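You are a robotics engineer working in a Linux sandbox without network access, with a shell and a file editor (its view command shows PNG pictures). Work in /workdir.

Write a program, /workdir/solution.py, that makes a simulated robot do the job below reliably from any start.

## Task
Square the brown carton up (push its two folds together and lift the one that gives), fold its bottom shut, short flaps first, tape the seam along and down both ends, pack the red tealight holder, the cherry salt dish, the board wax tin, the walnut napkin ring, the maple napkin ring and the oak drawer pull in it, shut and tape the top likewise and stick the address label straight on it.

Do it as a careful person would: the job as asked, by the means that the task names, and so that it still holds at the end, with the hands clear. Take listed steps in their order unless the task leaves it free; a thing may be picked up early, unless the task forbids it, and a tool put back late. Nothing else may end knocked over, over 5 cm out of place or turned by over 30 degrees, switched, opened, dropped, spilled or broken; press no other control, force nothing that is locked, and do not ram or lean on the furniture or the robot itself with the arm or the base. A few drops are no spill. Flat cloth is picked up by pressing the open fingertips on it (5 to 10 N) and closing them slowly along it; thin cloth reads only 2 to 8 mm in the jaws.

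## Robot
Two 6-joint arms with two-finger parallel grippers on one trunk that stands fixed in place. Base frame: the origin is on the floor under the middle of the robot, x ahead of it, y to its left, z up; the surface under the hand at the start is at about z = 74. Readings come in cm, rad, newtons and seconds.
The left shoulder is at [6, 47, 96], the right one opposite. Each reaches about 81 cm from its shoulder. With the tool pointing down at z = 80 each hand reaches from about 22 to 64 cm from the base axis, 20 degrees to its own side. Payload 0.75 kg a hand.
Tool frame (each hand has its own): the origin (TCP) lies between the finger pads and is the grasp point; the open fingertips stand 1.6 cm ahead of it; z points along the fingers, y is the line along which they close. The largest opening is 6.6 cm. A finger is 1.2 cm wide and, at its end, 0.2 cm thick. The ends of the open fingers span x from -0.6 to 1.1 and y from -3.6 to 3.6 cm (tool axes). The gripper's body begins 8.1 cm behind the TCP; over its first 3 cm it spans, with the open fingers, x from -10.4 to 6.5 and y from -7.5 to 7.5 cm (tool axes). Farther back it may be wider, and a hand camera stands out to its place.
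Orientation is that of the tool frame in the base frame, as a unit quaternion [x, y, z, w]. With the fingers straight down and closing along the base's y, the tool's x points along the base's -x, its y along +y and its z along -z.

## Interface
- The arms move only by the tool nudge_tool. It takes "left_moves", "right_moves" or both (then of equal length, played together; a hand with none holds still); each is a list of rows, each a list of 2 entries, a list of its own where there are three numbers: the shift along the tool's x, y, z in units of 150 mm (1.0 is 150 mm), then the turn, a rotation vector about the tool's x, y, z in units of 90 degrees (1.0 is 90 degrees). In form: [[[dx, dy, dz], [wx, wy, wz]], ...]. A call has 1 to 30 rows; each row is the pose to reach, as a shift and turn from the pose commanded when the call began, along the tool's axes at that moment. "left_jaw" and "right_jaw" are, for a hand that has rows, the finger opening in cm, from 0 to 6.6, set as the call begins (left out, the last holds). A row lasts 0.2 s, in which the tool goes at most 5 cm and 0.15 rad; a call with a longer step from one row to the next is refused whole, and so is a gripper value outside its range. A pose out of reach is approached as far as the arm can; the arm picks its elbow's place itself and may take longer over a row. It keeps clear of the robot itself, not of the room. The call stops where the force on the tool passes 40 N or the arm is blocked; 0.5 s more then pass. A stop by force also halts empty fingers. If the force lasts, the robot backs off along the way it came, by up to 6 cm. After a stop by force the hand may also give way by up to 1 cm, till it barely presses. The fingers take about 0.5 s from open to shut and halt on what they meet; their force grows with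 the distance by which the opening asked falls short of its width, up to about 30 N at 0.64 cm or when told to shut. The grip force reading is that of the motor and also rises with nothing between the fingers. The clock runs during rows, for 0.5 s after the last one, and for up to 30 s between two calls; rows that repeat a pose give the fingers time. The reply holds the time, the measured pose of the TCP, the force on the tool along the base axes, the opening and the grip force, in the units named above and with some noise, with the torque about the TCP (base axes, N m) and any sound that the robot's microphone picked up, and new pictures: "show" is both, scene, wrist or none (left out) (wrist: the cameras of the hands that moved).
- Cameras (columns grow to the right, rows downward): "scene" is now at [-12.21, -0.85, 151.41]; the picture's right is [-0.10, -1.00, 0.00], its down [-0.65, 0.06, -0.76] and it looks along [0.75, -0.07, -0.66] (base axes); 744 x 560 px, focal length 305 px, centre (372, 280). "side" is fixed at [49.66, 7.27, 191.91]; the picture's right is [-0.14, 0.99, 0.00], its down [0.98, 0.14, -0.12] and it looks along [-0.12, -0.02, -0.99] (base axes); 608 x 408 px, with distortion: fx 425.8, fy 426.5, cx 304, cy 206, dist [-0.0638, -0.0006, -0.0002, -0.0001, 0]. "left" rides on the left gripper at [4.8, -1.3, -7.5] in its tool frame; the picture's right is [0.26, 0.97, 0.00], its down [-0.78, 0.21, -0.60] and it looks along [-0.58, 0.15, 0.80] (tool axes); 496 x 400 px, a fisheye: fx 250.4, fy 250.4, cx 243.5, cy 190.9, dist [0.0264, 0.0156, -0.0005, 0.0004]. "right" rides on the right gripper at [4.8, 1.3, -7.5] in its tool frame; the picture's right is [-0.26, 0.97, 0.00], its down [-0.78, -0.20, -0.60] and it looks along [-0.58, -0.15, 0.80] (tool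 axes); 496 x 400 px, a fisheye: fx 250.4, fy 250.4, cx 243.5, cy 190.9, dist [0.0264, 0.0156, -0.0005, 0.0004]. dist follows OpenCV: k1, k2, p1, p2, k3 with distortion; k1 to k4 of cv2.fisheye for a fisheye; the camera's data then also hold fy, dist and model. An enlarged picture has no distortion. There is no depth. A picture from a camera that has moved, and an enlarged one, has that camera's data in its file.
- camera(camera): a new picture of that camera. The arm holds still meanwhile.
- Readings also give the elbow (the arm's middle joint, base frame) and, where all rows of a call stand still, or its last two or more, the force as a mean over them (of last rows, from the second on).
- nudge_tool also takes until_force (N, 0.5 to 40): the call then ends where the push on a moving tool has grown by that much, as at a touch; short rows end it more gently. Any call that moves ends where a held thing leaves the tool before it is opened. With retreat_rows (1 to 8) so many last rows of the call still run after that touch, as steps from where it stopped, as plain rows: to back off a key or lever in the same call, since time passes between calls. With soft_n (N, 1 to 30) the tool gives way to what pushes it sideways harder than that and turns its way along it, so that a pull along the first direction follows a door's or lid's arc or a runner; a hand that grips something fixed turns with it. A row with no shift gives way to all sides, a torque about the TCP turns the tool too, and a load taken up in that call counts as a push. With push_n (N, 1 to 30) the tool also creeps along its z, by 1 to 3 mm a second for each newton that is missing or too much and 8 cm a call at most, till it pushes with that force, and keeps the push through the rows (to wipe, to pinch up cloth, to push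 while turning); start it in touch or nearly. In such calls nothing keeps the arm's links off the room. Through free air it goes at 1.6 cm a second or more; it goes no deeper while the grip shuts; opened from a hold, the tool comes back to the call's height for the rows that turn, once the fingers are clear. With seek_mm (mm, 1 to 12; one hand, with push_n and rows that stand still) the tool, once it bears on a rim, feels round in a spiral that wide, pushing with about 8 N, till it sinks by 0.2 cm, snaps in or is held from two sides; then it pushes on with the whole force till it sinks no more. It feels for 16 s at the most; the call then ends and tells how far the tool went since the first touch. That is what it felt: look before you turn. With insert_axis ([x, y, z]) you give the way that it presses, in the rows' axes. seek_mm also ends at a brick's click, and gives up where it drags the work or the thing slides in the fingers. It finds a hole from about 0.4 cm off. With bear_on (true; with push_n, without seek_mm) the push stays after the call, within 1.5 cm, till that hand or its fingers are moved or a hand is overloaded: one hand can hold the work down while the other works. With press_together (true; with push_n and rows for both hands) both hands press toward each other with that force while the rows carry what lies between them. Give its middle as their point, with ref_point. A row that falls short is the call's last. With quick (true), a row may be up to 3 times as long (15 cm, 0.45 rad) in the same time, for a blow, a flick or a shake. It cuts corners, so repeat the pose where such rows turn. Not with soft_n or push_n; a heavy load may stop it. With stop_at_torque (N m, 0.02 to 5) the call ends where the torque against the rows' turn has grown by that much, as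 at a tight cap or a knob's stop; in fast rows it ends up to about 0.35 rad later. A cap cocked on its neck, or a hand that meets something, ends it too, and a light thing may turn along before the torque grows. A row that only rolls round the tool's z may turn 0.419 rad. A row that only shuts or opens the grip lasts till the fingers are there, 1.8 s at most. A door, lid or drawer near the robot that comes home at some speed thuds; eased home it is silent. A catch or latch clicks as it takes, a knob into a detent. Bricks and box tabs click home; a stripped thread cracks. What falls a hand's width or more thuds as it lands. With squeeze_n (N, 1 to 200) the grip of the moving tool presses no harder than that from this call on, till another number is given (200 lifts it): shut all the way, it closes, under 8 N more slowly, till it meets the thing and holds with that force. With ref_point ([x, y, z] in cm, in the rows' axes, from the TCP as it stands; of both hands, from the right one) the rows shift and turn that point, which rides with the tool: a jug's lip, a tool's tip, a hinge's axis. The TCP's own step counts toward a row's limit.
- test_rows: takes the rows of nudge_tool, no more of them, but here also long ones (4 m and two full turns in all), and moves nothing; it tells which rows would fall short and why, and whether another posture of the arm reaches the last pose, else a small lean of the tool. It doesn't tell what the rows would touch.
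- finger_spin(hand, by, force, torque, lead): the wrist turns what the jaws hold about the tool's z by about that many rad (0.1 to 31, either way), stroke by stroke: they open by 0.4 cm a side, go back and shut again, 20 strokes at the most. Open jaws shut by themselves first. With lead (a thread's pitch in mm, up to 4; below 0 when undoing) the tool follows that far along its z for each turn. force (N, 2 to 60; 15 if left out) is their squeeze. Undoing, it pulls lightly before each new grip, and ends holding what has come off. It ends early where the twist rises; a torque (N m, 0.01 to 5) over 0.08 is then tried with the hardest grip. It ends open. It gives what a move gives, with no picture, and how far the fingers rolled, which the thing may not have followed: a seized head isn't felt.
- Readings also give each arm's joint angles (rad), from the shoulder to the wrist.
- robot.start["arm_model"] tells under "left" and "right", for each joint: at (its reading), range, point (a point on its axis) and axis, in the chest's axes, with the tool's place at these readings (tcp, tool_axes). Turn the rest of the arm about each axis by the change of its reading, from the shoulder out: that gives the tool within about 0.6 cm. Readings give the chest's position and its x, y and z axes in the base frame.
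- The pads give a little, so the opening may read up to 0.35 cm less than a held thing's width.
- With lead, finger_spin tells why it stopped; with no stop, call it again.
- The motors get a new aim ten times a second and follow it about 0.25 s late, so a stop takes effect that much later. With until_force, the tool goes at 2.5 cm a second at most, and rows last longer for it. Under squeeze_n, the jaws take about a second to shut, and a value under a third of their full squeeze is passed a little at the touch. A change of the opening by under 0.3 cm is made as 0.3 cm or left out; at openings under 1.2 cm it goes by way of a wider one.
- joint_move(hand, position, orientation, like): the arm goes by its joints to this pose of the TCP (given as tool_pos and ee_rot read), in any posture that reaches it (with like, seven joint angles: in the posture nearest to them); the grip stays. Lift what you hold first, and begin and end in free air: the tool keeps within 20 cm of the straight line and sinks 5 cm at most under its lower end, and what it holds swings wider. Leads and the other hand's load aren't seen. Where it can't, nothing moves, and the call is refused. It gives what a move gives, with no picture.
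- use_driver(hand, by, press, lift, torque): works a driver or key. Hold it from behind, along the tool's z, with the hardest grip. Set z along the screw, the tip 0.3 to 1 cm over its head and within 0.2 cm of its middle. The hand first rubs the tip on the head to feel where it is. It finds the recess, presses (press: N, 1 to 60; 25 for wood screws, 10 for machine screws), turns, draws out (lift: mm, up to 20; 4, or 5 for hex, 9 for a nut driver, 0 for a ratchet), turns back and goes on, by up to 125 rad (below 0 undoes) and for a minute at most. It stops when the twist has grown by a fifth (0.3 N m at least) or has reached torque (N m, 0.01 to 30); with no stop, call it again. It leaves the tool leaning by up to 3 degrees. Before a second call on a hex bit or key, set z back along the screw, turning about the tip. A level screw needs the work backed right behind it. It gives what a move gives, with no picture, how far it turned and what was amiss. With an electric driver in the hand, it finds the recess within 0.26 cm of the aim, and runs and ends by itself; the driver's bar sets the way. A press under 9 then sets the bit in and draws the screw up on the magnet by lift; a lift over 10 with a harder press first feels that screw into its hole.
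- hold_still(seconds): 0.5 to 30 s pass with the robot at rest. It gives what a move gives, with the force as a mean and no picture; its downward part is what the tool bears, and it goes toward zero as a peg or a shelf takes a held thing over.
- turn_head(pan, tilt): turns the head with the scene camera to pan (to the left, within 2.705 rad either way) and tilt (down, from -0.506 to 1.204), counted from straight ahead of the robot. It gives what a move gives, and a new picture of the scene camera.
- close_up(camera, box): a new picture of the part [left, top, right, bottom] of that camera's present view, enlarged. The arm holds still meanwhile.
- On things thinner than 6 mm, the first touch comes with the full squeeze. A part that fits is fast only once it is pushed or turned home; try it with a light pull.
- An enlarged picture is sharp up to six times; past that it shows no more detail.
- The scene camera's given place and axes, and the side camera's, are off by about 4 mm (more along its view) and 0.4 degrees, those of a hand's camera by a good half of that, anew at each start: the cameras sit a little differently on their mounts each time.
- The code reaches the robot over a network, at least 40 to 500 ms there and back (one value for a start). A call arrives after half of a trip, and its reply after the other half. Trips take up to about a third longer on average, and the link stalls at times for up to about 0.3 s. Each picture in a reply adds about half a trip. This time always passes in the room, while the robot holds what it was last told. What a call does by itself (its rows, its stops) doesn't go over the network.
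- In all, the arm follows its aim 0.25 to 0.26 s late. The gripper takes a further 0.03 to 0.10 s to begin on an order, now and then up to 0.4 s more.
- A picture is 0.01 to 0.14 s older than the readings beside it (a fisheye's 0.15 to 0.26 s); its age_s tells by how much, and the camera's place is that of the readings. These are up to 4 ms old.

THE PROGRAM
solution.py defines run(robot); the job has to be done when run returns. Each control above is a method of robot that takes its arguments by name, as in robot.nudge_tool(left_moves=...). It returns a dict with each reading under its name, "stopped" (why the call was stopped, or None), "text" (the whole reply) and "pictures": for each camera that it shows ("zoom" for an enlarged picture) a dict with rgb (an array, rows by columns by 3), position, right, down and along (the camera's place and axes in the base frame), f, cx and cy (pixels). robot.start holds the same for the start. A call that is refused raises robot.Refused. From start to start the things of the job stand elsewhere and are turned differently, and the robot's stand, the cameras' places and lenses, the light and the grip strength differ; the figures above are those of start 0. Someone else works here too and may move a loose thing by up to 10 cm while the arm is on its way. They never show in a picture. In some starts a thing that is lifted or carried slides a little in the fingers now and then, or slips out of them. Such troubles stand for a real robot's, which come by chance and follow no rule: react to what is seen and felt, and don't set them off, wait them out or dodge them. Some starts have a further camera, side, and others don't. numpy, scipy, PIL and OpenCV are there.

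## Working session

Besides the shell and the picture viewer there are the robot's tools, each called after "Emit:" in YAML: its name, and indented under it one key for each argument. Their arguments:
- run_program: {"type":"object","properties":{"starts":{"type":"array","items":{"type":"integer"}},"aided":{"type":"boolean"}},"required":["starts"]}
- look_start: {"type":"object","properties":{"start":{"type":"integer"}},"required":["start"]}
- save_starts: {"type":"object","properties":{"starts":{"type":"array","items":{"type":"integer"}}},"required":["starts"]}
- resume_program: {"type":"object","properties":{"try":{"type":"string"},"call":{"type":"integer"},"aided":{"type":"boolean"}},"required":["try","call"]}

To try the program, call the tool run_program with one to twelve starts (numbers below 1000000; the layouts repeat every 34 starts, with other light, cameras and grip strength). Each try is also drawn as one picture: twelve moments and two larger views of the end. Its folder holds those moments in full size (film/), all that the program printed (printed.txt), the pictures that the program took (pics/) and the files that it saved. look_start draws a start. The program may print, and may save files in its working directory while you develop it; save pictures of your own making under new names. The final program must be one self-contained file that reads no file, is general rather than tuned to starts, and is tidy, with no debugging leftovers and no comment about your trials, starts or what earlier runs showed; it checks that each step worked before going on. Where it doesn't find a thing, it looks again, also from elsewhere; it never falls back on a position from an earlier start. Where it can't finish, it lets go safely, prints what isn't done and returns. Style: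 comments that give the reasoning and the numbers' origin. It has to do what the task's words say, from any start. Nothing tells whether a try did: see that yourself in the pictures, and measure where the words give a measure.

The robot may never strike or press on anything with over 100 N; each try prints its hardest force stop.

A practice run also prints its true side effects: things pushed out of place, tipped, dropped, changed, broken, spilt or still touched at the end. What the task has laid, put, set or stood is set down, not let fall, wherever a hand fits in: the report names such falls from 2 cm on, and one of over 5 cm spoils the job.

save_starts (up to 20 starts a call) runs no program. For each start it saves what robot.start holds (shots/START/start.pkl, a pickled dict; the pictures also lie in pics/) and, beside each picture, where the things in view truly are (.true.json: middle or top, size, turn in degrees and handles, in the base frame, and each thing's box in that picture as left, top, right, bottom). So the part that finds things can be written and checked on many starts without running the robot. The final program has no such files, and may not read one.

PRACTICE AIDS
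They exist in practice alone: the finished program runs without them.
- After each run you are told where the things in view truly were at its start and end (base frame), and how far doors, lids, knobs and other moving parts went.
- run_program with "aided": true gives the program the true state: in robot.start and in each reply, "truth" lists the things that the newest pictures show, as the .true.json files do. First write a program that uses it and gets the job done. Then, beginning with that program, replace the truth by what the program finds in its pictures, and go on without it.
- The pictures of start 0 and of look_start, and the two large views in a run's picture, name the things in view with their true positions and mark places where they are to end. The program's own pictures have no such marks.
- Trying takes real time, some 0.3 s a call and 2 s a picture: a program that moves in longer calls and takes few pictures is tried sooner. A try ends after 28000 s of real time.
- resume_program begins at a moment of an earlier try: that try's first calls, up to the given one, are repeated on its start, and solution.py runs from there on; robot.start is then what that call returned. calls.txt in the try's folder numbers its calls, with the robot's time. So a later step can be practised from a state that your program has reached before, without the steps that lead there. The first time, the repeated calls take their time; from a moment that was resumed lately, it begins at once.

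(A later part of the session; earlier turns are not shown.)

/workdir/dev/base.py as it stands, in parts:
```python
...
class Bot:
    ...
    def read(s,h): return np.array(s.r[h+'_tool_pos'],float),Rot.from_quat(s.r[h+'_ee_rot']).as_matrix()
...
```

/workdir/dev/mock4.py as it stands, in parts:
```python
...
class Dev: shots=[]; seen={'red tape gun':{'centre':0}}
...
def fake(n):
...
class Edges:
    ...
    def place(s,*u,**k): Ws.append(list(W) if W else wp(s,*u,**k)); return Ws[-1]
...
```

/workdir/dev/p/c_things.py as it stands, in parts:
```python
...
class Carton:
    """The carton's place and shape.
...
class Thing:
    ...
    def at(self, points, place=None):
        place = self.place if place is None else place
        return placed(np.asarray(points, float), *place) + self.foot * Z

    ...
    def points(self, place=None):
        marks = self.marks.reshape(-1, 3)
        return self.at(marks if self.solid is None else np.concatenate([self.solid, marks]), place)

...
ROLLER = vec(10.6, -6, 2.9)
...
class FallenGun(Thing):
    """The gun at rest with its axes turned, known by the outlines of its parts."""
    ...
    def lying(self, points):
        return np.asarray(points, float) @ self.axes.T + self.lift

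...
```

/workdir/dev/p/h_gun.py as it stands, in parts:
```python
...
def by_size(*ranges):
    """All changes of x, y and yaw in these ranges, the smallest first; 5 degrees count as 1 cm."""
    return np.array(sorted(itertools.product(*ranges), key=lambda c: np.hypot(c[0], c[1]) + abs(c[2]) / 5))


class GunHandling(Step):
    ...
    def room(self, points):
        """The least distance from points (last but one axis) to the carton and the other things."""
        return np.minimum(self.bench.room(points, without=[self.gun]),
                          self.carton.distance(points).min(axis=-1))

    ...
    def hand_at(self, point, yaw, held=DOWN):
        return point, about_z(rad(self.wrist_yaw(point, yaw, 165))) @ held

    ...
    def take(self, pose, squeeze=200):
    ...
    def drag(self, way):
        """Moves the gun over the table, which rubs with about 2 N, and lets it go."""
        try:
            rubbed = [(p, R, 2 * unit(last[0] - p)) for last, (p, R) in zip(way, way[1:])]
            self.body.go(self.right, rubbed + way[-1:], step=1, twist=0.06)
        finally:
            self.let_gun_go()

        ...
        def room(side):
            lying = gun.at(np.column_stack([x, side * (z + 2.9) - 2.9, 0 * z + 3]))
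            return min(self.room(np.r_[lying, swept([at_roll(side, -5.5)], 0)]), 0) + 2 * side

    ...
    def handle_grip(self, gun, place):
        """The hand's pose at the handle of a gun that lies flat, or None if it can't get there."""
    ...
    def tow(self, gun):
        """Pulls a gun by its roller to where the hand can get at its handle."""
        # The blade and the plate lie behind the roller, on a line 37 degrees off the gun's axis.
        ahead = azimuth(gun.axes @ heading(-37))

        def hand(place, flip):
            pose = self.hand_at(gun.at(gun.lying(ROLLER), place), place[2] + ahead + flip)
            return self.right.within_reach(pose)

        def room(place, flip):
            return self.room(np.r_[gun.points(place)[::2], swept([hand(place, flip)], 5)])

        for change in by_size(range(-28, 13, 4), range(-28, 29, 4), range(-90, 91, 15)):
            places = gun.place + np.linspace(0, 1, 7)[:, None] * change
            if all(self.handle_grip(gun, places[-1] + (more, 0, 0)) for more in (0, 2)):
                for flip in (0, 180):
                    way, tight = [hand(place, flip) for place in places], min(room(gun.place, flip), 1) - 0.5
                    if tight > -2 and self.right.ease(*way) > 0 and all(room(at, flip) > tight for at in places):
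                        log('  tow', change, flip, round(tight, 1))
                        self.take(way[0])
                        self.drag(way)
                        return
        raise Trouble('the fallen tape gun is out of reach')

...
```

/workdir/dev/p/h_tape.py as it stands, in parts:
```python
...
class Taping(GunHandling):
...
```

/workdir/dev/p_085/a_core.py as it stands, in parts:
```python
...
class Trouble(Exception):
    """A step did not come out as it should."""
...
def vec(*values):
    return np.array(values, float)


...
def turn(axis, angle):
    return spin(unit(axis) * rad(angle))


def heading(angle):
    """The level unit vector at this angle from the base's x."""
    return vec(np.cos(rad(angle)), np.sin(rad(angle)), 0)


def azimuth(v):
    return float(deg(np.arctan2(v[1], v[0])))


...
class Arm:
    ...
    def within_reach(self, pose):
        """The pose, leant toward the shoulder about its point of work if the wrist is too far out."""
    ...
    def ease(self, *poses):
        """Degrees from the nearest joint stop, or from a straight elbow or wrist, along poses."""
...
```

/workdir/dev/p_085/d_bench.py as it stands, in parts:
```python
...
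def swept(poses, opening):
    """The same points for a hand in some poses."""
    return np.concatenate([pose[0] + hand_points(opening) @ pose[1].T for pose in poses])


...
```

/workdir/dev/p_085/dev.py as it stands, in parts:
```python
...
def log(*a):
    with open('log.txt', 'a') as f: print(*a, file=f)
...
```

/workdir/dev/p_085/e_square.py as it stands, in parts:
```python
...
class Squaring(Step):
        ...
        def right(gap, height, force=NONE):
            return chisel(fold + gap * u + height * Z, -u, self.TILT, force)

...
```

```bash
cd /workdir/dev/p; cat d_bench.py; cat /tmp/g2.py
```

```text
# ---------------------------------------------------------------------------------------------
# The bench: what stands where, and how the arms and the camera really sit
# ---------------------------------------------------------------------------------------------

def hand_points(opening):
    """Points on the outside of a gripper, in its tool frame."""
    points = [(x, side * (opening / 2 + y), z) for side in (1, -1)
              for z, xs, y in ((1.6, (-0.2, 0.9), 0.15), (-1.4, (-1.3, 1.5), 1.5),
                               (-3.2, (-2.1, 2.1), 2.4), (-5, (-2.9, 2.9), 2.8)) for x in xs]
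    for xs, ys, zs in (((-3, 3), np.linspace(-7.6, 7.6, 7), (-7.5, -10)),       # the fingers' rail
                       ((4.3, 6.3), (-2.3, 0, 2.3), (-7.3, -9.5)),              # the hand camera
                       ((-6, -9, -11.5), (-2.3, 2.3), (-8.3, -12.5)),           # a block opposite it
                       ((-3.5, 0, 3.5), (-3.5, 0, 3.5), (-14, -17, -20))):      # the wrist
        points += itertools.product(xs, ys, zs)
    return np.array(points, float)


def swept(poses, opening):
    """The same points for a hand in some poses."""
    return np.concatenate([pose[0] + hand_points(opening) @ pose[1].T for pose in poses])


def read_pose(reading, arm):
    return (vec(*reading[arm.name + '_tool_pos']),
            Rotation.from_quat(reading[arm.name + '_ee_rot']).as_matrix())


def park(arm):
    """Where a hand waits, out of the camera's view of the table."""
    return vec(25, 44 * arm.side, 104), DOWN


class Bench:
    """Knows the table's things and keeps the calibration."""

    # Fingertip x, y (toward the hand's own side) and z, the wrist's lean along x and along that y,
    # and the hand's yaw. Chosen so that the camera sees both tips and each joint's error shows.
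    SHOWS = [(24, 37, 88, 15, -20, 20), (33, 29, 87, 25, 25, 0), (42, 38, 87, 30, 25, 0),
             (45, 38, 87, -15, 15, 60), (30, 23, 87, -5, 35, 20), (24, 28, 102, -10, 20, 40),
             (25, 23, 102, 15, 5, 60), (29, 9, 96, 25, 25, 20), (45, 4, 88, -5, 0, 0),
             (27, 1, 88, 15, 35, 10), (29, -14, 88, 15, 30, 10), (27, -10, 102, 15, 30, -10)]
    # How large the errors are expected to be, after the robot's description: see Arm.calibrate
    # and View.remount for their order.
    ARM_ERRORS = np.r_[rad([1, 0.7, 0.7, 3, 3, 3]), 0.8, 0.8, 0.4, rad([0.3, 0.3])]
    ERRORS = np.r_[ARM_ERRORS, ARM_ERRORS, 0.4, 0.4, 0.6, rad([0.4, 0.4, 0.4])]

    def __init__(self, body):
        self.body = body
        self.errors = np.zeros(28)  # in units of ERRORS
        self.shots, self.touches = [], []
        self.whole = None
        self.goods = make_goods()  # those that are still to be packed
        self.board, self.gun, self.label = make_board(), make_gun(), make_label()
        self.carton, self.surveyed = None, False
        self.front = self.back = None  # x of the table's front edge and of the standing card

    # ----- looking -----

    def prepare(self):
        self.anchor()
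        self.whole = self.body.call('turn_head', pan=0, tilt=0.8)['pictures']['scene']
        self.calibrate()
        self.survey()

    def close_up(self, camera, size, pixels, spare):
        low, high = pixels.min(axis=0), pixels.max(axis=0)
        part = size * np.clip(np.max((high - low + 2 * spare) / size), 1 / 6, 0.99)
        corner = np.clip((low + high - part) / 2, 0, size - 1 - part)
        box = [int(v) for v in np.r_[corner, corner + part]]
        return self.body.call('close_up', camera=camera, box=box)['pictures']['zoom']

    def view(self, points, margin=0):
        """A close-up by the scene camera that shows the points with a margin in cm."""
        points = np.reshape(points, (-1, 3))
        mount = (self.errors * self.ERRORS)[22:]
        whole = View(self.whole, mount)
        spare = margin * whole.scale(points.mean(axis=0))
        return View(self.close_up('scene', whole.size, whole.project(points), spare), mount)

    def hand_view(self, arm, points, margin=0):
        """Likewise by a hand's camera, a fisheye: its pixels grow with the angle from its axis."""
        start, (p, R) = self.body.start, self.body.pose(arm)
        whole = View(start['pictures'][arm.name]).carried(read_pose(start, arm), (p, R))
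        local = (np.reshape(points, (-1, 3)) - whole.position) @ whole.axes.T
        aside = np.linalg.norm(local[:, :2], axis=1, keepdims=True)
        pixels = whole.centre + whole.f * np.arctan2(aside, local[:, 2:]) * local[:, :2] / aside
        spare = margin * whole.f / np.linalg.norm(local.mean(axis=0))
        picture = self.close_up(arm.name, whole.size, pixels, spare)
        return View(picture).carried(read_pose(self.body.reading, arm), (p, R))

    def edges(self, points, margin=0):
        return Edges(self.view(points, margin))

    def retire(self, *arms):
        self.body.move(**{arm.name: self.body.arc(arm, park(arm)) for arm in arms or self.body.arms},
                       step=4.8, twist=0.14)

    def anchor(self):
        self.retire()
        for arm in self.body.arms:
            self.body.anchor(arm)

    def let_go(self, arm):
        """What a hand still carries is set down before the fingers open."""
        body = self.body
        if arm.jaw == 0 and body.opening(arm) > 0.15:
            if arm.load:
                with suppress(Halted):
                    body.shift(arm, (TABLE + 2 - arm.aim[0][2]) * Z, step=1, until_force=12)
            body.jaws(arm, min(body.opening(arm) + 2.5, 6.6))
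        arm.load, arm.push_at = [], TIP

    def draw_back(self):
        """After a failed step: each hand lets go, backs off along its fingers, rises and is parked."""
        for arm in self.body.arms:
            self.let_go(arm)
            p, R = arm.aim[:2]
            p = p - 3 * R[:, 2]
            if p[2] < 98:
                with suppress(Halted):
                    self.body.go(arm, [(p, R), (vec(*p[:2], 98), R)], step=1.5)
        self.anchor()

    def regain(self):
        """Makes ready for another attempt at a step."""
        self.draw_back()
        if self.surveyed:
            self.see_carton(reach=4, others=self.carton.variants(), arm=self.body.left)

    def looks(self, points, reach, arm=None):
        """Pictures and how far to search them: near the points, then as far off as someone may
        have moved a thing. With a free hand, then also with that hand aside and by its camera.
        """
        for reach in (reach, 12.0):
            yield self.edges(points, reach), reach
        if arm:
            self.retire(arm)
            yield self.edges(points, 26), 26.0
            middle = np.reshape(points, (-1, 3)).mean(axis=0)
            outward = unit(level(middle - arm.shoulder))
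            pose = level(middle) - 16 * outward + 100 * Z, frame_zx(-Z, -outward)
            self.body.go(arm, self.body.arc(arm, pose), step=4.8, twist=0.14, hold=2,
                         **{arm.name + '_jaw': 6.6})
            edges = Edges(self.hand_view(arm, points, 12))
            self.retire(arm)
            yield edges, 12.0

    def spot(self, thing):
        """Finds a thing again. The hand on its side of the table has to be free."""
        arm = self.body.left if thing.place[1] > 0 else self.body.right
        for edges, reach in self.looks(thing.points(), 3.0, arm):
            place, merit = thing.find(edges, thing.place, (reach, reach))
            log('  spot', thing.name, reach, place.round(1), f'{merit:.2f}')
            if merit > 0.4:
                thing.place = place
                return
        raise Trouble(f"the {thing.name} can't be seen")

    def spot_ware(self, ware):
        """Likewise for a ware, which stands lower if it is no longer on the board."""
        def on_board():
            return self.board.distance(placed(NONE, *ware.place)) <= 0

        self.spot(ware)
        if on_board() != (ware.foot > 0):
            self.spot(self.board)
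            ware.foot = BOARD * on_board()
            self.spot(ware)

    def see_carton(self, shape=(), reach=2.0, others=(), arm=None, least=0.36):
        """Finds the carton again, or one of some other guesses, and fits the named state entries."""
        for edges, reach in self.looks(self.carton.panels(), reach, arm):
            turns = range(-8, 9, 4) if reach < 12 else range(-45, 46, 5)
            found = [guess.located(edges, (reach, reach), turns) for guess in (self.carton, *others)]
            if shape:
                found = [guess.refined(edges, [0, 1, 2, *shape], [0.4, 0.4, 1] + [4] * len(shape))
                         for guess in found]
            carton = max(found, key=lambda guess: guess.fit)
            log_seen(carton)
            if carton.fit > least:
                self.carton = carton
                return edges
        raise Trouble("the carton isn't where or how it should be")

    def survey(self):
        """Finds everything on the table; the hands are out of the way."""
        edges = self.edges([(21, 0, TABLE), (78, 0, TABLE), (45, -66, TABLE), (45, 60, TABLE)])
        self.front, self.back = self.table_front(edges), self.card_front(edges.view)
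        for thing, near, reach in ((self.board, (50, 30), (22, 28)), (self.gun, (48, -25), (20, 25)),
                                   (self.label, (52, -45), (22, 22))):
            thing.place = thing.find(edges, vec(*near), reach)[0]
            self.spot(thing)
        edges = self.edges(self.board.at(self.board.spots), 6)
        for ware in self.goods:
            ware.place, merit = ware.find(edges, self.board.place[:2], (16, 16))
            if merit < 0.5:
                self.spot_ware(ware)
        edges = self.edges(block((22, -36, TABLE), (66, 36, TABLE)))
        self.carton = Carton([44, 0, 0] + FLAT).located(edges, (16, 22), range(-180, 180, 3))
        self.see_carton(arm=self.body.left)
        self.surveyed = True

    @staticmethod
    def table_front(edges):
        """The farthest long edge across the view; the deck hides the table nearer than x = 22."""
        shifts = np.arange(22, 34, 0.25)[:, None] * X
        scores = np.max([edges.sweep(line(vec(-lean, -40, TABLE), vec(lean, 40, TABLE)), shifts, 1)
                         for lean in np.arange(-2, 2.1, 0.25)], axis=0)
        return np.max(shifts[scores > 0.7, 0], initial=22.0)

    @staticmethod
    def card_front(view):
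        """The nearest wide patch of white behind the carton: the foot of the instruction card."""
        xs, ys = np.arange(50, 76.0), np.arange(-30, 21.0)
        tints = sample(view.tints(), view.project(np.stack(np.meshgrid(xs, ys, TABLE), -1)[:, :, 0]))
        white = (np.linalg.norm(tints[..., :2] - (-0.17, 0.26), axis=-1) < 0.12) & (tints[..., 2] > -0.15)
        return np.min(xs[ndimage.binary_opening(white, np.ones((9, 2))).any(axis=0)], initial=76.0)

    def room(self, points, without=()):
        """The least distance from points (last but one axis) to what is not to be touched."""
        things = [self.board, self.gun, self.label] + self.goods
        gaps = [thing.distance(points) for thing in things if thing not in without]
        gaps.append(np.maximum(points[..., 0] - DECK_FRONT, points[..., 2] - DECK_TOP) - 1)
        card = self.back + 0.4 * (points[..., 2] - TABLE)  # it leans back, behind the carton
        gaps.append(card - points[..., 0] + 99 * (np.abs(points[..., 1] + 4) > 29))
        gaps.append(points[..., 1] - self.label.place[1] + 15)  # a wall may stand right of the feeder
        return np.min(gaps, axis=(0, -1))

    # ----- calibrating -----

    def calibrate(self):
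        """Shows the camera each open hand in twelve poses and fits the errors to what it saw."""
        body, self.shots = self.body, []
        for arm in body.arms:
            for x, y, z, ahead, aside, yaw in self.SHOWS:
                R = frame_zy(leaning((X, ahead), (arm.side * Y, aside)), heading(90 + arm.side * yaw))
                pose = tip_at(vec(x, arm.side * y, z), R)
                body.go(arm, body.arc(arm, pose), step=4.8, twist=0.14, hold=1,
                        **{arm.name + '_jaw': 6.6})
                view = self.view(pose[0], 8)
                self.shots.append(FingerShot(view, arm, *body.joints(arm)))
            self.retire(arm)
        for shot in self.shots:
            shot.search(2.8)  # the tips lie up to 2.5 cm from where they are read
        for noise in (15, 5):
            self.adjust(noise)
        for reach, noise in ((12, 3), (6, 1.5), (3, 1)):
            for shot in self.shots:
                shot.snap(reach)
            self.adjust(noise)
        for arm in body.arms:
            misses = np.concatenate([shot.misses() for shot in self.shots if shot.arm is arm])
            if np.sum(np.abs(misses) < 1) < 200:  # of some 800 outline points
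                raise Trouble(f'the {arm.name} fingers could not be made out')
        for shot in self.shots:
            shot.forget_picture()

    def adjust(self, noise=1.0):
        """Least squares over the finger outlines, the touches of the table and the priors."""
        def apply(errors):
            errors = errors * self.ERRORS
            self.body.left.calibrate(errors[:11])
            self.body.right.calibrate(errors[11:22])
            for shot in self.shots:
                shot.view.remount(errors[22:])

        def residuals(errors):
            apply(errors)
            misses = np.concatenate([shot.misses() for shot in self.shots]) / noise
            # Stray marks count little, and about nine neighbouring marks make one measurement.
            misses = np.sign(misses) * np.sqrt(2 * np.log1p(misses ** 2 / 2)) / 3
            heights = [lowest(*arm.true_pose(q)) + fine[2] - TABLE for arm, q, fine in self.touches]
            return np.r_[misses, np.divide(heights, 0.06), errors]

        self.errors = least_squares(residuals, self.errors, max_nfev=25, ftol=1e-4).x
        apply(self.errors)
        for arm in self.body.arms:
            arm.aim = arm.true_pose(arm.q) + arm.aim[2:]


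def lowest(p, R):
    """Height of the shut fingertips' lowest corner."""
    return (p + block((-0.16, -0.14, 1.6), (0.84, 0.14, 1.6)) @ R.T)[:, 2].min()
import mock4,time; from mock4 import *
Dev.truth={}
AX=dict(down=np.eye(3),up=turn(X,180),belly=gun_axes(-7,X),head=gun_axes(130,X),back=gun_axes(201,X))
C=[(3,'up',(46.4,-37.6,166.6)),(13,'up',(59.8,-21.2,62)),(15,'back',(67,-56.7,290.6)),(16,'head',(48.3,-31.3,357.2)),(18,'up',(42.5,-36.6,166.6)),(23,'up',(58.2,-36.7,26.2)),(25,'back',(52.2,-36.1,345.2)),(26,'back',(64.3,-29.7,351.2)),(32,'up',(67.5,-36.2,136)),(29,'down',(72,-40,130)),(25,'down',(66,-25,130))]
for n,k,pl in C:
    B=fake(n); B.carton=Carton([40 if n in(22,26) else 36,-2,-34,90,52,88,52,88,0,0,0,0],13.15); B.body.tag='home'; T=Taping(B); T.home=B.gun.place.copy()
    G=FallenGun(AX[k]); G.place=vec(*pl); S=[G]; msg=[]
    T.find_fallen=lambda:S[0]
    def lg(*a):
        if a[0]=='  tow': S[0].place=S[0].place+a[1]; msg.append(f'tow{a[1:]}')
    g['log']=lg
    def topple(G,f=T.topple):
        f(G); side=np.sign(G.own(B.body.right.aim[0],G.place)[1]+2.9); N=FallenGun(AX['down' if side>0 else 'up']); h=G.at(G.lift+(side*8.3-2.9)*Y)
        ax=about_z(rad(G.place[2]))@turn(X,-90*side)@G.axes; N.place=vec(h[0],h[1],azimuth(ax[:,0])); S[0]=N; msg.append(f'topple{side:.0f}->{N.place.round()}')
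    def over(G,f=T.turn_gun_over):
        f(G); N=FallenGun(AX['down']); N.place=T.home.copy(); S[0]=N; msg.append('over')
    T.topple=topple; T.turn_gun_over=over; t0=time.time()
    try: T.recover()
    except Trouble as t: msg.append(f'!{t} {where(traceback.extract_tb(t.__traceback__))}')
    print(n,k,msg,report(B),f'{time.time()-t0:.0f}s')
```

```bash
cd /workdir/dev/p; python3 - <<'E'
import re
s=open('h_gun.py').read()
old=s[s.index("        def room(place, flip):\n            return self.room(np.r_[gun.points"):s.index("        raise Trouble('the fallen tape gun is out of reach')")]
new='''        def room(place, flip):  # of the gun and of the hand
            return vec(self.room(gun.points(place)[::2]), self.room(swept([hand(place, flip)], 5)))

        for change in by_size(range(-28, 13, 4), range(-28, 29, 4), range(-90, 91, 15)):
            places = gun.place + np.linspace(0, 1, 7)[:, None] * change
            if all(self.handle_grip(gun, places[-1] + (more, 0, 0)) for more in (0, 2)):
                for flip in (0, 180):
                    way, tight = [hand(place, flip) for place in places], np.minimum(room(gun.place, flip), 1) - 0.5
                    if (tight[1] > -2 and self.right.ease(*way) > 0 and
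                            all(np.all(room(place, flip) > tight) for place in places)):
                        log('  tow', change, flip, tight.round(1))
                        self.take(way[0])
                        self.drag(way)
                        return
'''
s=s.replace(old,new); open('h_gun.py','w').write(s)
E
./mk [a-w]_*.py dev.py x7.py; cd ..; export PYTHONPATH=.:$PYTHONPATH; OMP_NUM_THREADS=1 python3 /tmp/g2.py
```

```text
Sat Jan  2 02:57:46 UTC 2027
3 up ['over'] home.take room=0.3 0s
13 up ['over']  0s
15 back ['topple1->[ 72. -55.  90.]', "!the fallen tape gun is out of reach ['tow']"]  3s
16 head ['topple1->[  49.  -26. -133.]']  0s
18 up ['tow(array([ 0,  0, 15]), 0, array([0.5, 0.3]))', 'over']  0s
23 up ['over']  0s
25 back ['topple1->[ 54. -31. 144.]']  0s
26 back ['topple1->[ 65. -24. 150.]', 'tow(array([-8,  0,  0]), 0, array([-6. , -0.4]))'] home.take lim=1.1; home.drag lim=1.1 0s
32 up ['tow(array([-8,  4,  0]), 0, array([-0.2, -1.4]))', 'over'] home.take room=-0.9 lim=0.8; home.turn_gun_ lim=1.1 tau=-1.8 0s
29 down ["!the fallen tape gun is out of reach ['tow']"]  3s
25 down ["!the fallen tape gun is out of reach ['tow']"]  3s
```

```bash
cd /workdir/dev; cat > /tmp/g3.py <<'E'
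import mock4,time; from mock4 import *
Dev.truth={}
AX=dict(down=np.eye(3),up=turn(X,180))
for n,k,pl in [(29,'down',(72,-40,130)),(25,'down',(66,-25,130)),(15,'down',(72,-55,90)),(32,'up',(67.5,-36.2,136))]:
    B=fake(n); B.carton=Carton([36,-2,-34,90,52,88,52,88,0,0,0,0],13.15); T=Taping(B); T.home=B.gun.place.copy()
    G=FallenGun(AX[k]); G.place=vec(*pl); T.gun.place=G.place
    print(n,'back',B.back,'label',B.label.place.round(),'home',T.home.round(), 'roller',G.at(G.lying(ROLLER)).round(), 'grip', G.at(G.lying(T.GRIP)).round())
    ahead = azimuth(G.axes @ heading(-37))
    for flip in (0,180):
        pose=T.hand_at(G.at(G.lying(ROLLER)),G.place[2]+ahead+flip); le=B.body.right.within_reach(pose)
        print('  flip',flip,'lean',np.degrees(np.arccos(-le[1][2,2])).round(),'ease',round(B.body.right.ease(le),1),'hand room',round(T.room(swept([le],5)),1),'gun room',round(T.room(G.points()),1), 'card',round(B.back+0.4*0-swept([le],5)[:,0].max(),1))
    ok=[c for c in by_size(range(-28, 13, 4), range(-28, 29, 4), range(-90, 91, 15)) if T.handle_grip(G,G.place+c) and T.handle_grip(G,G.place+c+(2,0,0))]
    print('  first goals',[tuple(c) for c in ok[:6]])
E
export PYTHONPATH=.:$PYTHONPATH; OMP_NUM_THREADS=1 python3 /tmp/g3.py; sed -n '/^class Thing/,/^def make_board/p' p/c_things.py | head -120
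```

```text
29 back 69.0 label [ 54. -59. 352.] home [ 47. -42. 349.] roller [ 70. -28.  77.] grip [ 80. -45.  76.]
  flip 0 lean 18.0 ease 0.1 hand room -2.5 gun room -1.9 card -5.5
  flip 180 lean 18.0 ease 0.1 hand room -2.5 gun room -1.9 card -5.5
  first goals [(np.int64(-8), np.int64(0), np.int64(-15)), (np.int64(-8), np.int64(4), np.int64(-15)), (np.int64(-12), np.int64(0), np.int64(0)), (np.int64(-12), np.int64(-4), np.int64(0)), (np.int64(-12), np.int64(4), np.int64(0)), (np.int64(-4), np.int64(0), np.int64(-45))]
25 back 72 label [ 49. -51.  16.] home [ 43. -31.   0.] roller [ 64. -13.  77.] grip [ 74. -30.  76.]
  flip 0 lean 19.0 ease -90 hand room 6.4 gun room -2.1 card 3.3
  flip 180 lean 19.0 ease -90 hand room 6.5 gun room -2.1 card 3.3
  first goals [(np.int64(-8), np.int64(0), np.int64(0)), (np.int64(-4), np.int64(-4), np.int64(-15)), (np.int64(-8), np.int64(-4), np.int64(0)), (np.int64(-8), np.int64(4), np.int64(0)), (np.int64(-4), np.int64(-8), np.int64(0)), (np.int64(0), np.int64(0), np.int64(-45))]
15 back 70.0 label [ 50. -61.  18.] home [ 45. -38.   3.] roller [ 78. -44.  77.] grip [ 75. -64.  76.]
  flip 0 lean 35.0 ease -90 hand room 10.8 gun room 2.2 card -9.8
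  flip 180 lean 35.0 ease -90 hand room 5.4 gun room 2.2 card -10.2
  first goals [(np.int64(-4), np.int64(0), np.int64(-15)), (np.int64(0), np.int64(0), np.int64(-45)), (np.int64(-8), np.int64(8), np.int64(0)), (np.int64(-4), np.int64(-4), np.int64(-30)), (np.int64(-8), np.int64(4), np.int64(15)), (np.int64(-4), np.int64(8), np.int64(-15))]
32 back 72 label [ 48. -43.   1.] home [ 42. -23.   0.] roller [ 56. -33.  76.] grip [ 72. -44.  77.]
  flip 0 lean 0.0 ease 17.5 hand room -0.9 gun room 0.3 card 9.8
  flip 180 lean 0.0 ease 23.1 hand room -0.9 gun room 0.3 card 4.6
  first goals [(np.int64(-8), np.int64(4), np.int64(0)), (np.int64(-8), np.int64(8), np.int64(0)), (np.int64(-4), np.int64(8), np.int64(-15)), (np.int64(-12), np.int64(4), np.int64(0)), (np.int64(0), np.int64(8), np.int64(-30)), (np.int64(-8), np.int64(8), np.int64(-15))]
class Thing:
    """A rigid thing on the table, known by its outline, some marks on it and its tint.

    All points are in the thing's own frame, with z from its foot. A tint is the log of the
    colour less that of the table's wood, as (red - green, blue - green, green).
    """

    def __init__(self, name, solid, marks, spots, tint, bulk, period=0, foot=0.0):
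        self.name, self.solid, self.marks = name, solid, marks
        self.spots, self.tint = np.array(spots, float), vec(*tint)
        self.bulk = bulk      # rounded boxes that contain it: x from, to, y from, to, rounding, top
        self.period = period  # the turn after which it looks the same; 0 if it is round
        self.foot = foot      # height of what it stands on, over the table
        self.place = None     # x, y, yaw where it was last seen

    def at(self, points, place=None):
        place = self.place if place is None else place
        return placed(np.asarray(points, float), *place) + self.foot * Z

    def own(self, points, place):
        return (points - self.at(NONE, place)) @ about_z(rad(place[2]))

    def points(self, place=None):
        marks = self.marks.reshape(-1, 3)
        return self.at(marks if self.solid is None else np.concatenate([self.solid, marks]), place)

    def distance(self, points):
        """From each of the points to the thing; below 0 inside it."""
        own = self.own(points, self.place)
        gaps = []
        for x0, x1, y0, y1, rounding, top in self.bulk:
            beyond = np.maximum((x0, y0) - own[..., :2], own[..., :2] - (x1, y1))
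            aside = np.linalg.norm(np.maximum(beyond, 0), axis=-1) + np.minimum(beyond.max(axis=-1), 0)
            aside, above = aside - rounding, own[..., 2] - top
            gaps.append(np.where((aside > 0) & (above > 0), np.hypot(aside, above),
                                 np.maximum(aside, above)))
        return np.min(gaps, axis=0)

    def strokes(self, view, place):
        marks = self.at(self.marks, place)
        if self.solid is None:
            return marks
        return np.concatenate([silhouette(view, self.at(self.solid, place)), marks])

    def likeness(self, view, points):
        """How well the tint fits, from 0 to 1. Light and shade count less than hue."""
        off = (sample(view.tints(), view.project(points)) - self.tint) / vec(0.11, 0.11, 0.45)
        return np.exp(-0.5 * np.sum(off ** 2, axis=-1)).mean(axis=-1)

    def find(self, edges, near, reach):
        """Its best place within reach (x, y) of a point, and its merit there, from 0 to 1."""
        view, shifts = edges.view, level_grid(*reach, 0.7)
        blur = round(0.3 * view.scale(vec(*near[:2], TABLE)))
        leads = []
        for yaw in np.arange(0, self.period, 5) if self.period else [0]:
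            place = (*near[:2], yaw)
            likeness = self.likeness(view, self.at(self.spots, place) + shifts[:, None])
            likely = np.argsort(likeness)[-300:]
            scores = edges.sweep(self.strokes(view, place), shifts[likely], blur) * likeness[likely]
            leads += [(scores[i], *(near[:2] + shifts[likely[i], :2]), yaw)
                      for i in np.argsort(scores)[-3:]]
        found = [self.traced(edges, lead[1:]) for lead in sorted(leads)[-3:]]
        return max(((place, fit * np.sqrt(self.likeness(view, self.at(self.spots, place))))
                    for place, fit in found), key=lambda pair: pair[1])

    def traced(self, edges, place, stages=((3, 0.4), (1, 0.1))):
        """The nearby place that suits the edges best, by stages of (blur, step), and its fit."""
        for blur, step in stages:
            own = self.own(self.strokes(edges.view, place), place)
            place, _ = climb(lambda at: edges.agreement(self.at(own, at), blur).mean(), place,
                             [step, step, 5 * step * bool(self.period)], 3)
        return place, edges.agreement(self.at(own, place)).mean()


BOARD = 1.2  # the goods wait on a board this thick


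def ring_of_spots(radius, z):
    return circle(z * Z, radius, count=10).mean(axis=1)


def good(name, profile, mark, spot, tint):
    """A round ware, from its profile and the radii of a circle and of its tint on its top."""
    radius, top = max(r for r, _ in profile), profile[-1][1]
    marks = circle(top * Z, mark) if mark else np.zeros((0, 2, 3))
    return Thing(name, lathed(*profile), marks, ring_of_spots(spot, top), tint,
                 [(0, 0, 0, 0, radius, top)], foot=BOARD)


# Sizes and tints are those of the wares, the gun and the label as the scene camera shows them.
def make_goods():
    """In the task's order."""
    barrel = [(2.1, 0), (2.44, 1), (2.44, 2), (2.1, 3)]
    return [
        Thing('red tealight holder', block((-2.6, -2.6, 0), (2.6, 2.6, 3.4)), circle(3.4 * Z, 2),
              ring_of_spots(2.3, 3.4), (0.4, 0.19, -0.58), [(-2.6, 2.6, -2.6, 2.6, 0, 3.4)], 90, BOARD),
        good('cherry salt dish', [(2.1, 0), (2.77, 0.75), (2.77, 3)], 2.33, 2.55, (0.19, -0.02, -0.16)),
        good('board wax tin', [(2.6, 0), (2.7, 2.3)], 2.3, 1.8, (-0.4, 0.1, -0.3)),
        good('walnut napkin ring', barrel, 1.68, 1.85, (-0.01, 0.17, -0.48)),
        good('maple napkin ring', barrel, 1.68, 1.85, (-0.11, 0.15, 0.24)),
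        good('oak drawer pull', [(2.08, 2.9), (1.3, 3.5)], None, 1.0, (0, 0, -0.09))]


def make_board():
```

```bash
cd /workdir/dev/p; sed -n '/^class Arm/,/^class Halted/p' a_core.py
```

```text
class Arm:
    """Kinematics of one arm, how it gives under load, and what it was last told.

    Joint angles are in rad, without the third entry of the readings, which never moves. "Read"
    poses are those of the robot's interface, "true" ones have the calibration applied.
    """

    # Links and joint ranges as in robot.start["arm_model"]; the upper arm is cranked by BEND.
    UPPER, FORE, HAND, BEND = 30.59, 30.0, 20.0, 0.1974
    REACH = 60.0  # from the shoulder to the wrist, with the elbow still bent by 16 degrees
    LOW = vec(-3.054, -1.815, 0.035, -3.054, -1.8326, -3.054)
    HIGH = vec(3.054, 1.2217, 3.107, 3.054, 2.199, 3.054)
    # The servos of this arm type: give per N m, dead band of their friction and standing bias.
    # Friction grows by 0.55 of the give that the weight causes. The last joint's give includes
    # that of the fingers.
    GIVE = rad([0.5, 0.14, 0.14, 1.0, 0.4, 4.0])
    DEAD = rad([0.1, 0.23, 0.2, 0.18, 0.22, 0.17])
    BIAS = rad([0, 0.2, -0.14, 0, 0, -0.1])

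    def __init__(self, name, side):
        self.name, self.side = name, side
        self.shoulder = vec(6, 47 * side, 96)
        self.calibrate(np.zeros(11))
        self.load = []        # (force, point in the tool frame) of what the hand carries
        self.push_at = TIP    # where the expected force of a pose acts
        self.aim = None       # true pose aimed at, with its expected force
        self.sent = None      # read pose last commanded: the rows of the next call start from it
        self.q = None         # joint angles of the aim
        self.jaw = None       # opening last asked for
        self.slack = np.zeros(6)  # -1..1: on which side of its dead band each joint stands

    def calibrate(self, errors):
        """Takes six joint zero errors, the base's shift and the base's tilt about x and y."""
        self.errors = errors
        self.zero, self.shift = errors[:6], errors[6:9]
        self.tilt = spin(vec(errors[9], errors[10], 0))

    def chain(self, q):
        """Read TCP, tool axes, elbow, wrist and the joints' axes at these angles."""
        waist = about_z(-self.side * q[0])
        elbow = self.shoulder + waist @ about_y(q[1] + self.BEND)[:, 2] * self.UPPER
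        fore = waist @ about_y(q[1] + q[2])
        wrist = elbow + fore[:, 2] * self.FORE
        rolled = fore @ about_z(-self.side * q[3])
        R = rolled @ about_y(q[4]) @ about_z(-self.side * q[5])
        axes = [-self.side * Z, waist[:, 1], waist[:, 1], -self.side * fore[:, 2], rolled[:, 1],
                -self.side * R[:, 2]]
        return wrist + R[:, 2] * self.HAND, R, elbow, wrist, axes

    def true_pose(self, q):
        p, R = self.chain(q + self.zero)[:2]
        return self.shoulder + self.shift + self.tilt @ (p - self.shoulder), self.tilt @ R

    def postures(self, p, R):
        """The joint angles within range that give a true pose: the wrist flipped or not."""
        R = self.tilt.T @ R
        w = self.tilt.T @ (p - self.shift - self.shoulder) - R[:, 2] * self.HAND
        cosine = (w @ w - self.UPPER ** 2 - self.FORE ** 2) / (2 * self.UPPER * self.FORE)
        if abs(cosine) > 1:
            return []
        bend = np.arccos(cosine)
        lean = np.arctan2(np.hypot(w[0], w[1]), w[2]) - np.arctan2(
            self.FORE * np.sin(bend), self.UPPER + self.FORE * cosine)
        waist = np.arctan2(w[1], w[0])
        M = (about_z(waist) @ about_y(lean + bend)).T @ R
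        found = []
        for s in (1, -1):
            q = vec(-self.side * waist, lean - self.BEND, bend + self.BEND,
                    -self.side * np.arctan2(s * M[1, 2], s * M[0, 2]),
                    s * np.arccos(np.clip(M[2, 2], -1, 1)),
                    -self.side * np.arctan2(s * M[2, 1], -s * M[2, 0]))
            q = wrap(q - self.zero, 2 * np.pi)
            if np.all(q >= self.LOW) and np.all(q <= self.HIGH):
                found.append(q)
        return found

    def posture(self, p, R, like=None, bend=0):
        """Of those, the one with the wrist bent down (1) or up (-1), else the nearest to some angles."""
        like = self.q if like is None else like
        found = self.postures(p, R)
        if not found:
            raise Halted(f"the {self.name} hand can't reach {np.round(p)}")
        return min(found, key=lambda q: (q[4] * bend < 0, np.abs(q - like).sum()))

    def within_reach(self, pose):
        """The pose, leant toward the shoulder about its point of work if the wrist is too far out."""
        p, R = pose[:2]
        pivot = p + R @ self.push_at
        wrist, shoulder = p - R[:, 2] * self.HAND - pivot, self.shoulder + self.shift - pivot
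        # Low down, the shoulder's stop leaves less reach: the elbow has to bend to get there.
        below = np.arccos(unit(wrist - shoulder)[2]) - (self.HIGH[1] + self.BEND + self.zero[1] - 0.02)
        reach = min(self.REACH, (self.UPPER + self.FORE) * np.cos(max(below, 0)))
        a, b = np.linalg.norm(wrist), np.linalg.norm(shoulder)
        angles = np.arccos(np.clip([wrist @ shoulder / (a * b),
                                    (a * a + b * b - reach ** 2) / (2 * a * b)], -1, 1))
        if angles[0] <= angles[1]:
            return pose
        lean = turn(np.cross(wrist, shoulder), min(deg(angles[0] - angles[1]), 35))
        return (pivot + lean @ (p - pivot), lean @ R) + tuple(pose[2:])

    def ease(self, *poses):
        """Degrees from the nearest joint stop, or from a straight elbow or wrist, along poses."""
        way = []
        for pose in poses:
            found = [q for q in self.postures(*pose[:2]) if q[4] > 0]
            if not found or (way and np.abs(found[0] - way[-1]).max() > 1.5):  # a wrist would flip
                return -90
            way += found
        q = np.array(way)
        return deg(min((q - self.LOW).min(), (self.HIGH - q).min(), q[:, 2].min() - self.BEND,
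                       np.abs(q[:, 4]).min() - 0.1))

    def torques(self, q, force=NONE):
        """Joint torques in N m: from the weights (link masses in kg), and from a force."""
        p, R, elbow, wrist, axes = self.chain(q)
        hubs = [self.shoulder, self.shoulder, elbow, wrist, wrist, wrist]
        links = [(0.8, 0.3 * self.shoulder + 0.7 * elbow, 1), (0.75, (elbow + wrist) / 2, 2),
                 (0.12, wrist + 3 * R[:, 2], 4), (0.75, wrist + R @ vec(-1, 0, 10), 5)]
        weights = [(-9.81 * mass * Z, at, last) for mass, at, last in links]
        weights += [(weight, p + R @ at, 5) for weight, at in self.load]

        def total(forces):
            F, at, last = (np.array(column) for column in zip(*forces))
            moments = np.cross(at[None] - np.array(hubs)[:, None], F[None])
            borne = last[None] >= np.arange(6)[:, None]
            return np.einsum('jki,ji,jk->j', moments, np.array(axes), borne) / 100

        return total(weights), total([(force, p + R @ self.push_at, 5)])

    def command_for(self, q, force=NONE):
        """The angles to ask for, so that the soft joints come to rest at q."""
        weight, push = self.torques(q, force)
        friction = self.DEAD + 0.55 * np.abs(weight) * self.GIVE
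        return q - (weight + push) * self.GIVE - self.BIAS + self.slack * friction


class Body:
    """The robot, moved in true coordinates and with the give of its joints allowed for."""

    ROW_SHIFT, ROW_TURN, ROWS = 4.9, 0.148, 30  # just inside the limits of nudge_tool

    def __init__(self, robot):
        self.robot = robot
        self.reading = self.start = robot.start
        self.left, self.right = Arm('left', 1), Arm('right', -1)
        self.arms = (self.left, self.right)
        self.heard = []
        for arm in self.arms:
            arm.q = self.angles(arm)
            arm.aim = self.pose(arm) + (NONE,)
            arm.sent = arm.chain(arm.q)[:2]

    def call(self, control, **arguments):
        try:
            reply = getattr(self.robot, control)(**arguments)
        except self.robot.Refused as refusal:
            raise Halted(f'{control} was refused: {refusal}') from refusal
        if 'left_tool_pos' in reply:
            self.reading = reply
        for line in reply['text'].splitlines():
            if line.startswith('heard'):
                self.heard += [word.strip() for word in line[6:].split(',')]
        return reply

    def angles(self, arm):
        return np.delete(np.array(self.reading[arm.name + '_joint angles'], float), 2)

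    def joints(self, arm):
        """The angles, and what the finer reading of the position adds to them."""
        q = self.angles(arm)
        return q, np.array(self.reading[arm.name + '_tool_pos']) - arm.chain(q)[0]

    def pose(self, arm):
        """True pose now."""
        q, fine = self.joints(arm)
        p, R = arm.true_pose(q)
        return p + fine, R

    def tip(self, arm):
        p, R = self.pose(arm)
        return p + R @ TIP

    def lag(self, arm):
        """How far the hand stands from its aim: what it touches shows in this."""
        return self.pose(arm)[0] - arm.aim[0]

    def opening(self, arm):
        return self.reading[arm.name + '_gripper_width']

    def wait(self, seconds):
        self.call('hold_still', seconds=seconds)

    def anchor(self, arm):
        """Sends the hand to its aim again by an absolute move; the rows of later calls build on it."""
        asked = arm.command_for(arm.q)
        p, R = arm.chain(asked)[:2]
        reply = self.call('joint_move', hand=arm.name, position=p.tolist(),
                          orientation=Rotation.from_matrix(R).as_quat().tolist(),
                          like=np.insert(asked, 2, 0).tolist())
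        arm.sent = p, R
        if reply['stopped']:
            self.halt(reply['stopped'])

    @staticmethod
    def arc(arm, pose, bend=1):
        """A way to a pose that is even in the joints, so that it may change the wrist's bend."""
        goal = arm.posture(*arm.within_reach(pose)[:2], bend=bend)
        return list(np.linspace(arm.q, goal, int(np.abs(goal - arm.q).max() / 0.11) + 2)[1:])

    def move(self, left=None, right=None, step=4.0, twist=0.12, hold=0, **options):
        """Takes one hand or both through poses or joint angles, by step cm and twist rad to a row."""
        ways = {arm: [way] if isinstance(way, tuple) else list(way)
                for arm, way in zip(self.arms, (left, right)) if way is not None}
        rows = self.plan(ways, step, twist)
        rows += rows[-1:] * hold
        for first in range(0, len(rows), self.ROWS):
            batch = rows[first:first + self.ROWS]
            for arm in ways:
                p0, R0 = arm.sent
                arm.jaw = options.get(arm.name + '_jaw', arm.jaw)
                options[arm.name + '_moves'] = [
                    [(R0.T @ (p - p0) / 15).tolist(), (spin_of(R0.T @ R) / (np.pi / 2)).tolist()]
                    for p, R in (row[arm][0] for row in batch)]
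            reply = self.call('nudge_tool', **options)
            for arm in ways:
                arm.sent, arm.aim, arm.q, arm.slack = batch[-1][arm]
            if reply['stopped']:
                self.halt(reply['stopped'])
            if 'out of reach' in reply['text']:
                self.halt('a hand fell short of its way')
        if any(np.abs(self.angles(arm) - arm.q).max() > 1.5 for arm in ways):
            self.halt('a wrist has flipped')

    def plan(self, ways, step, twist):
        """Rows as {arm: (read pose to ask for, aim, its angles, slack)}."""
        def between(a, b, share):
            pose = (a[0] + (b[0] - a[0]) * share, a[1] @ spin(spin_of(a[1].T @ b[1]) * share))
            return pose + tuple(f + (g - f) * share for f, g in zip(a[2:], b[2:]))

        def parts(pairs, shift, angle):
            need = [1e-6]
            for a, b in pairs:
                need += [np.linalg.norm(b[0] - a[0]) / shift,
                         np.linalg.norm(spin_of(a[1].T @ b[1])) / angle]
                # The softest way to push gives 1 cm for about 4 N.
                need += [np.linalg.norm(g - f) / 4 / shift for f, g in zip(a[2:], b[2:])]
            return int(np.ceil(max(need) - 1e-7))

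        last = {arm: (arm.sent, arm.aim, arm.q, arm.slack) for arm in ways}
        before = {arm: arm.slack for arm in ways}
        rows = []
        try:
            for index in range(max(map(len, ways.values()))):
                legs, jointed = {}, {}
                for arm, way in ways.items():
                    goal = way[min(index, len(way) - 1)]
                    if not isinstance(goal, tuple):
                        jointed[arm], goal = (last[arm][2], goal), arm.true_pose(goal)
                    legs[arm] = (last[arm][1], (goal + (NONE,))[:3])
                count = parts(legs.values(), step, twist)
                for i in range(1, count + 1):
                    new = {}
                    for arm, (a, b) in legs.items():
                        was = last[arm][2]
                        if arm in jointed:
                            q = np.average(jointed[arm], axis=0, weights=(count - i, i))
                            aim = arm.true_pose(q) + (NONE,)
                        else:
                            aim = arm.within_reach(between(a, b, i / count))
                            q = arm.posture(*aim[:2], like=was)
                        if np.abs(q - was).max() > 0.9:
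                            raise Halted(f'the {arm.name} wrist would flip near {np.round(aim[0])}')
                        # A joint crosses its dead band once it has turned back by about 0.1 deg.
                        arm.slack = np.clip(arm.slack + (q - was) / rad(0.08), -1, 1)
                        new[arm] = (arm.chain(arm.command_for(q, aim[2]))[:2], aim, q, arm.slack)
                    fine = parts([(last[arm][0], new[arm][0]) for arm in ways],
                                 self.ROW_SHIFT, self.ROW_TURN)
                    rows += [{arm: (between(last[arm][0], new[arm][0], j / fine),) + new[arm][1:]
                              for arm in ways} for j in range(1, fine + 1)]
                    last = new
        finally:
            for arm in ways:
                arm.slack = before[arm]
        return rows

    def shift(self, arm, by, **options):
        self.move(**{arm.name: (arm.aim[0] + by, arm.aim[1])}, **options)

    def go(self, arm, way, **options):
        self.move(**{arm.name: way}, **options)

    def jaws(self, arm, width, rows=4, **options):
        self.move(**{arm.name: arm.aim, arm.name + '_jaw': width}, hold=rows - 1, **options)

    def halt(self, reason):
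        """After a stop the robot's aims are no longer ours: start afresh from where it stands."""
        for arm in self.arms:
            arm.q = self.angles(arm)
            arm.aim = self.pose(arm) + (NONE,)
            arm.sent = arm.chain(arm.q)[:2]
        raise Halted(reason)
```

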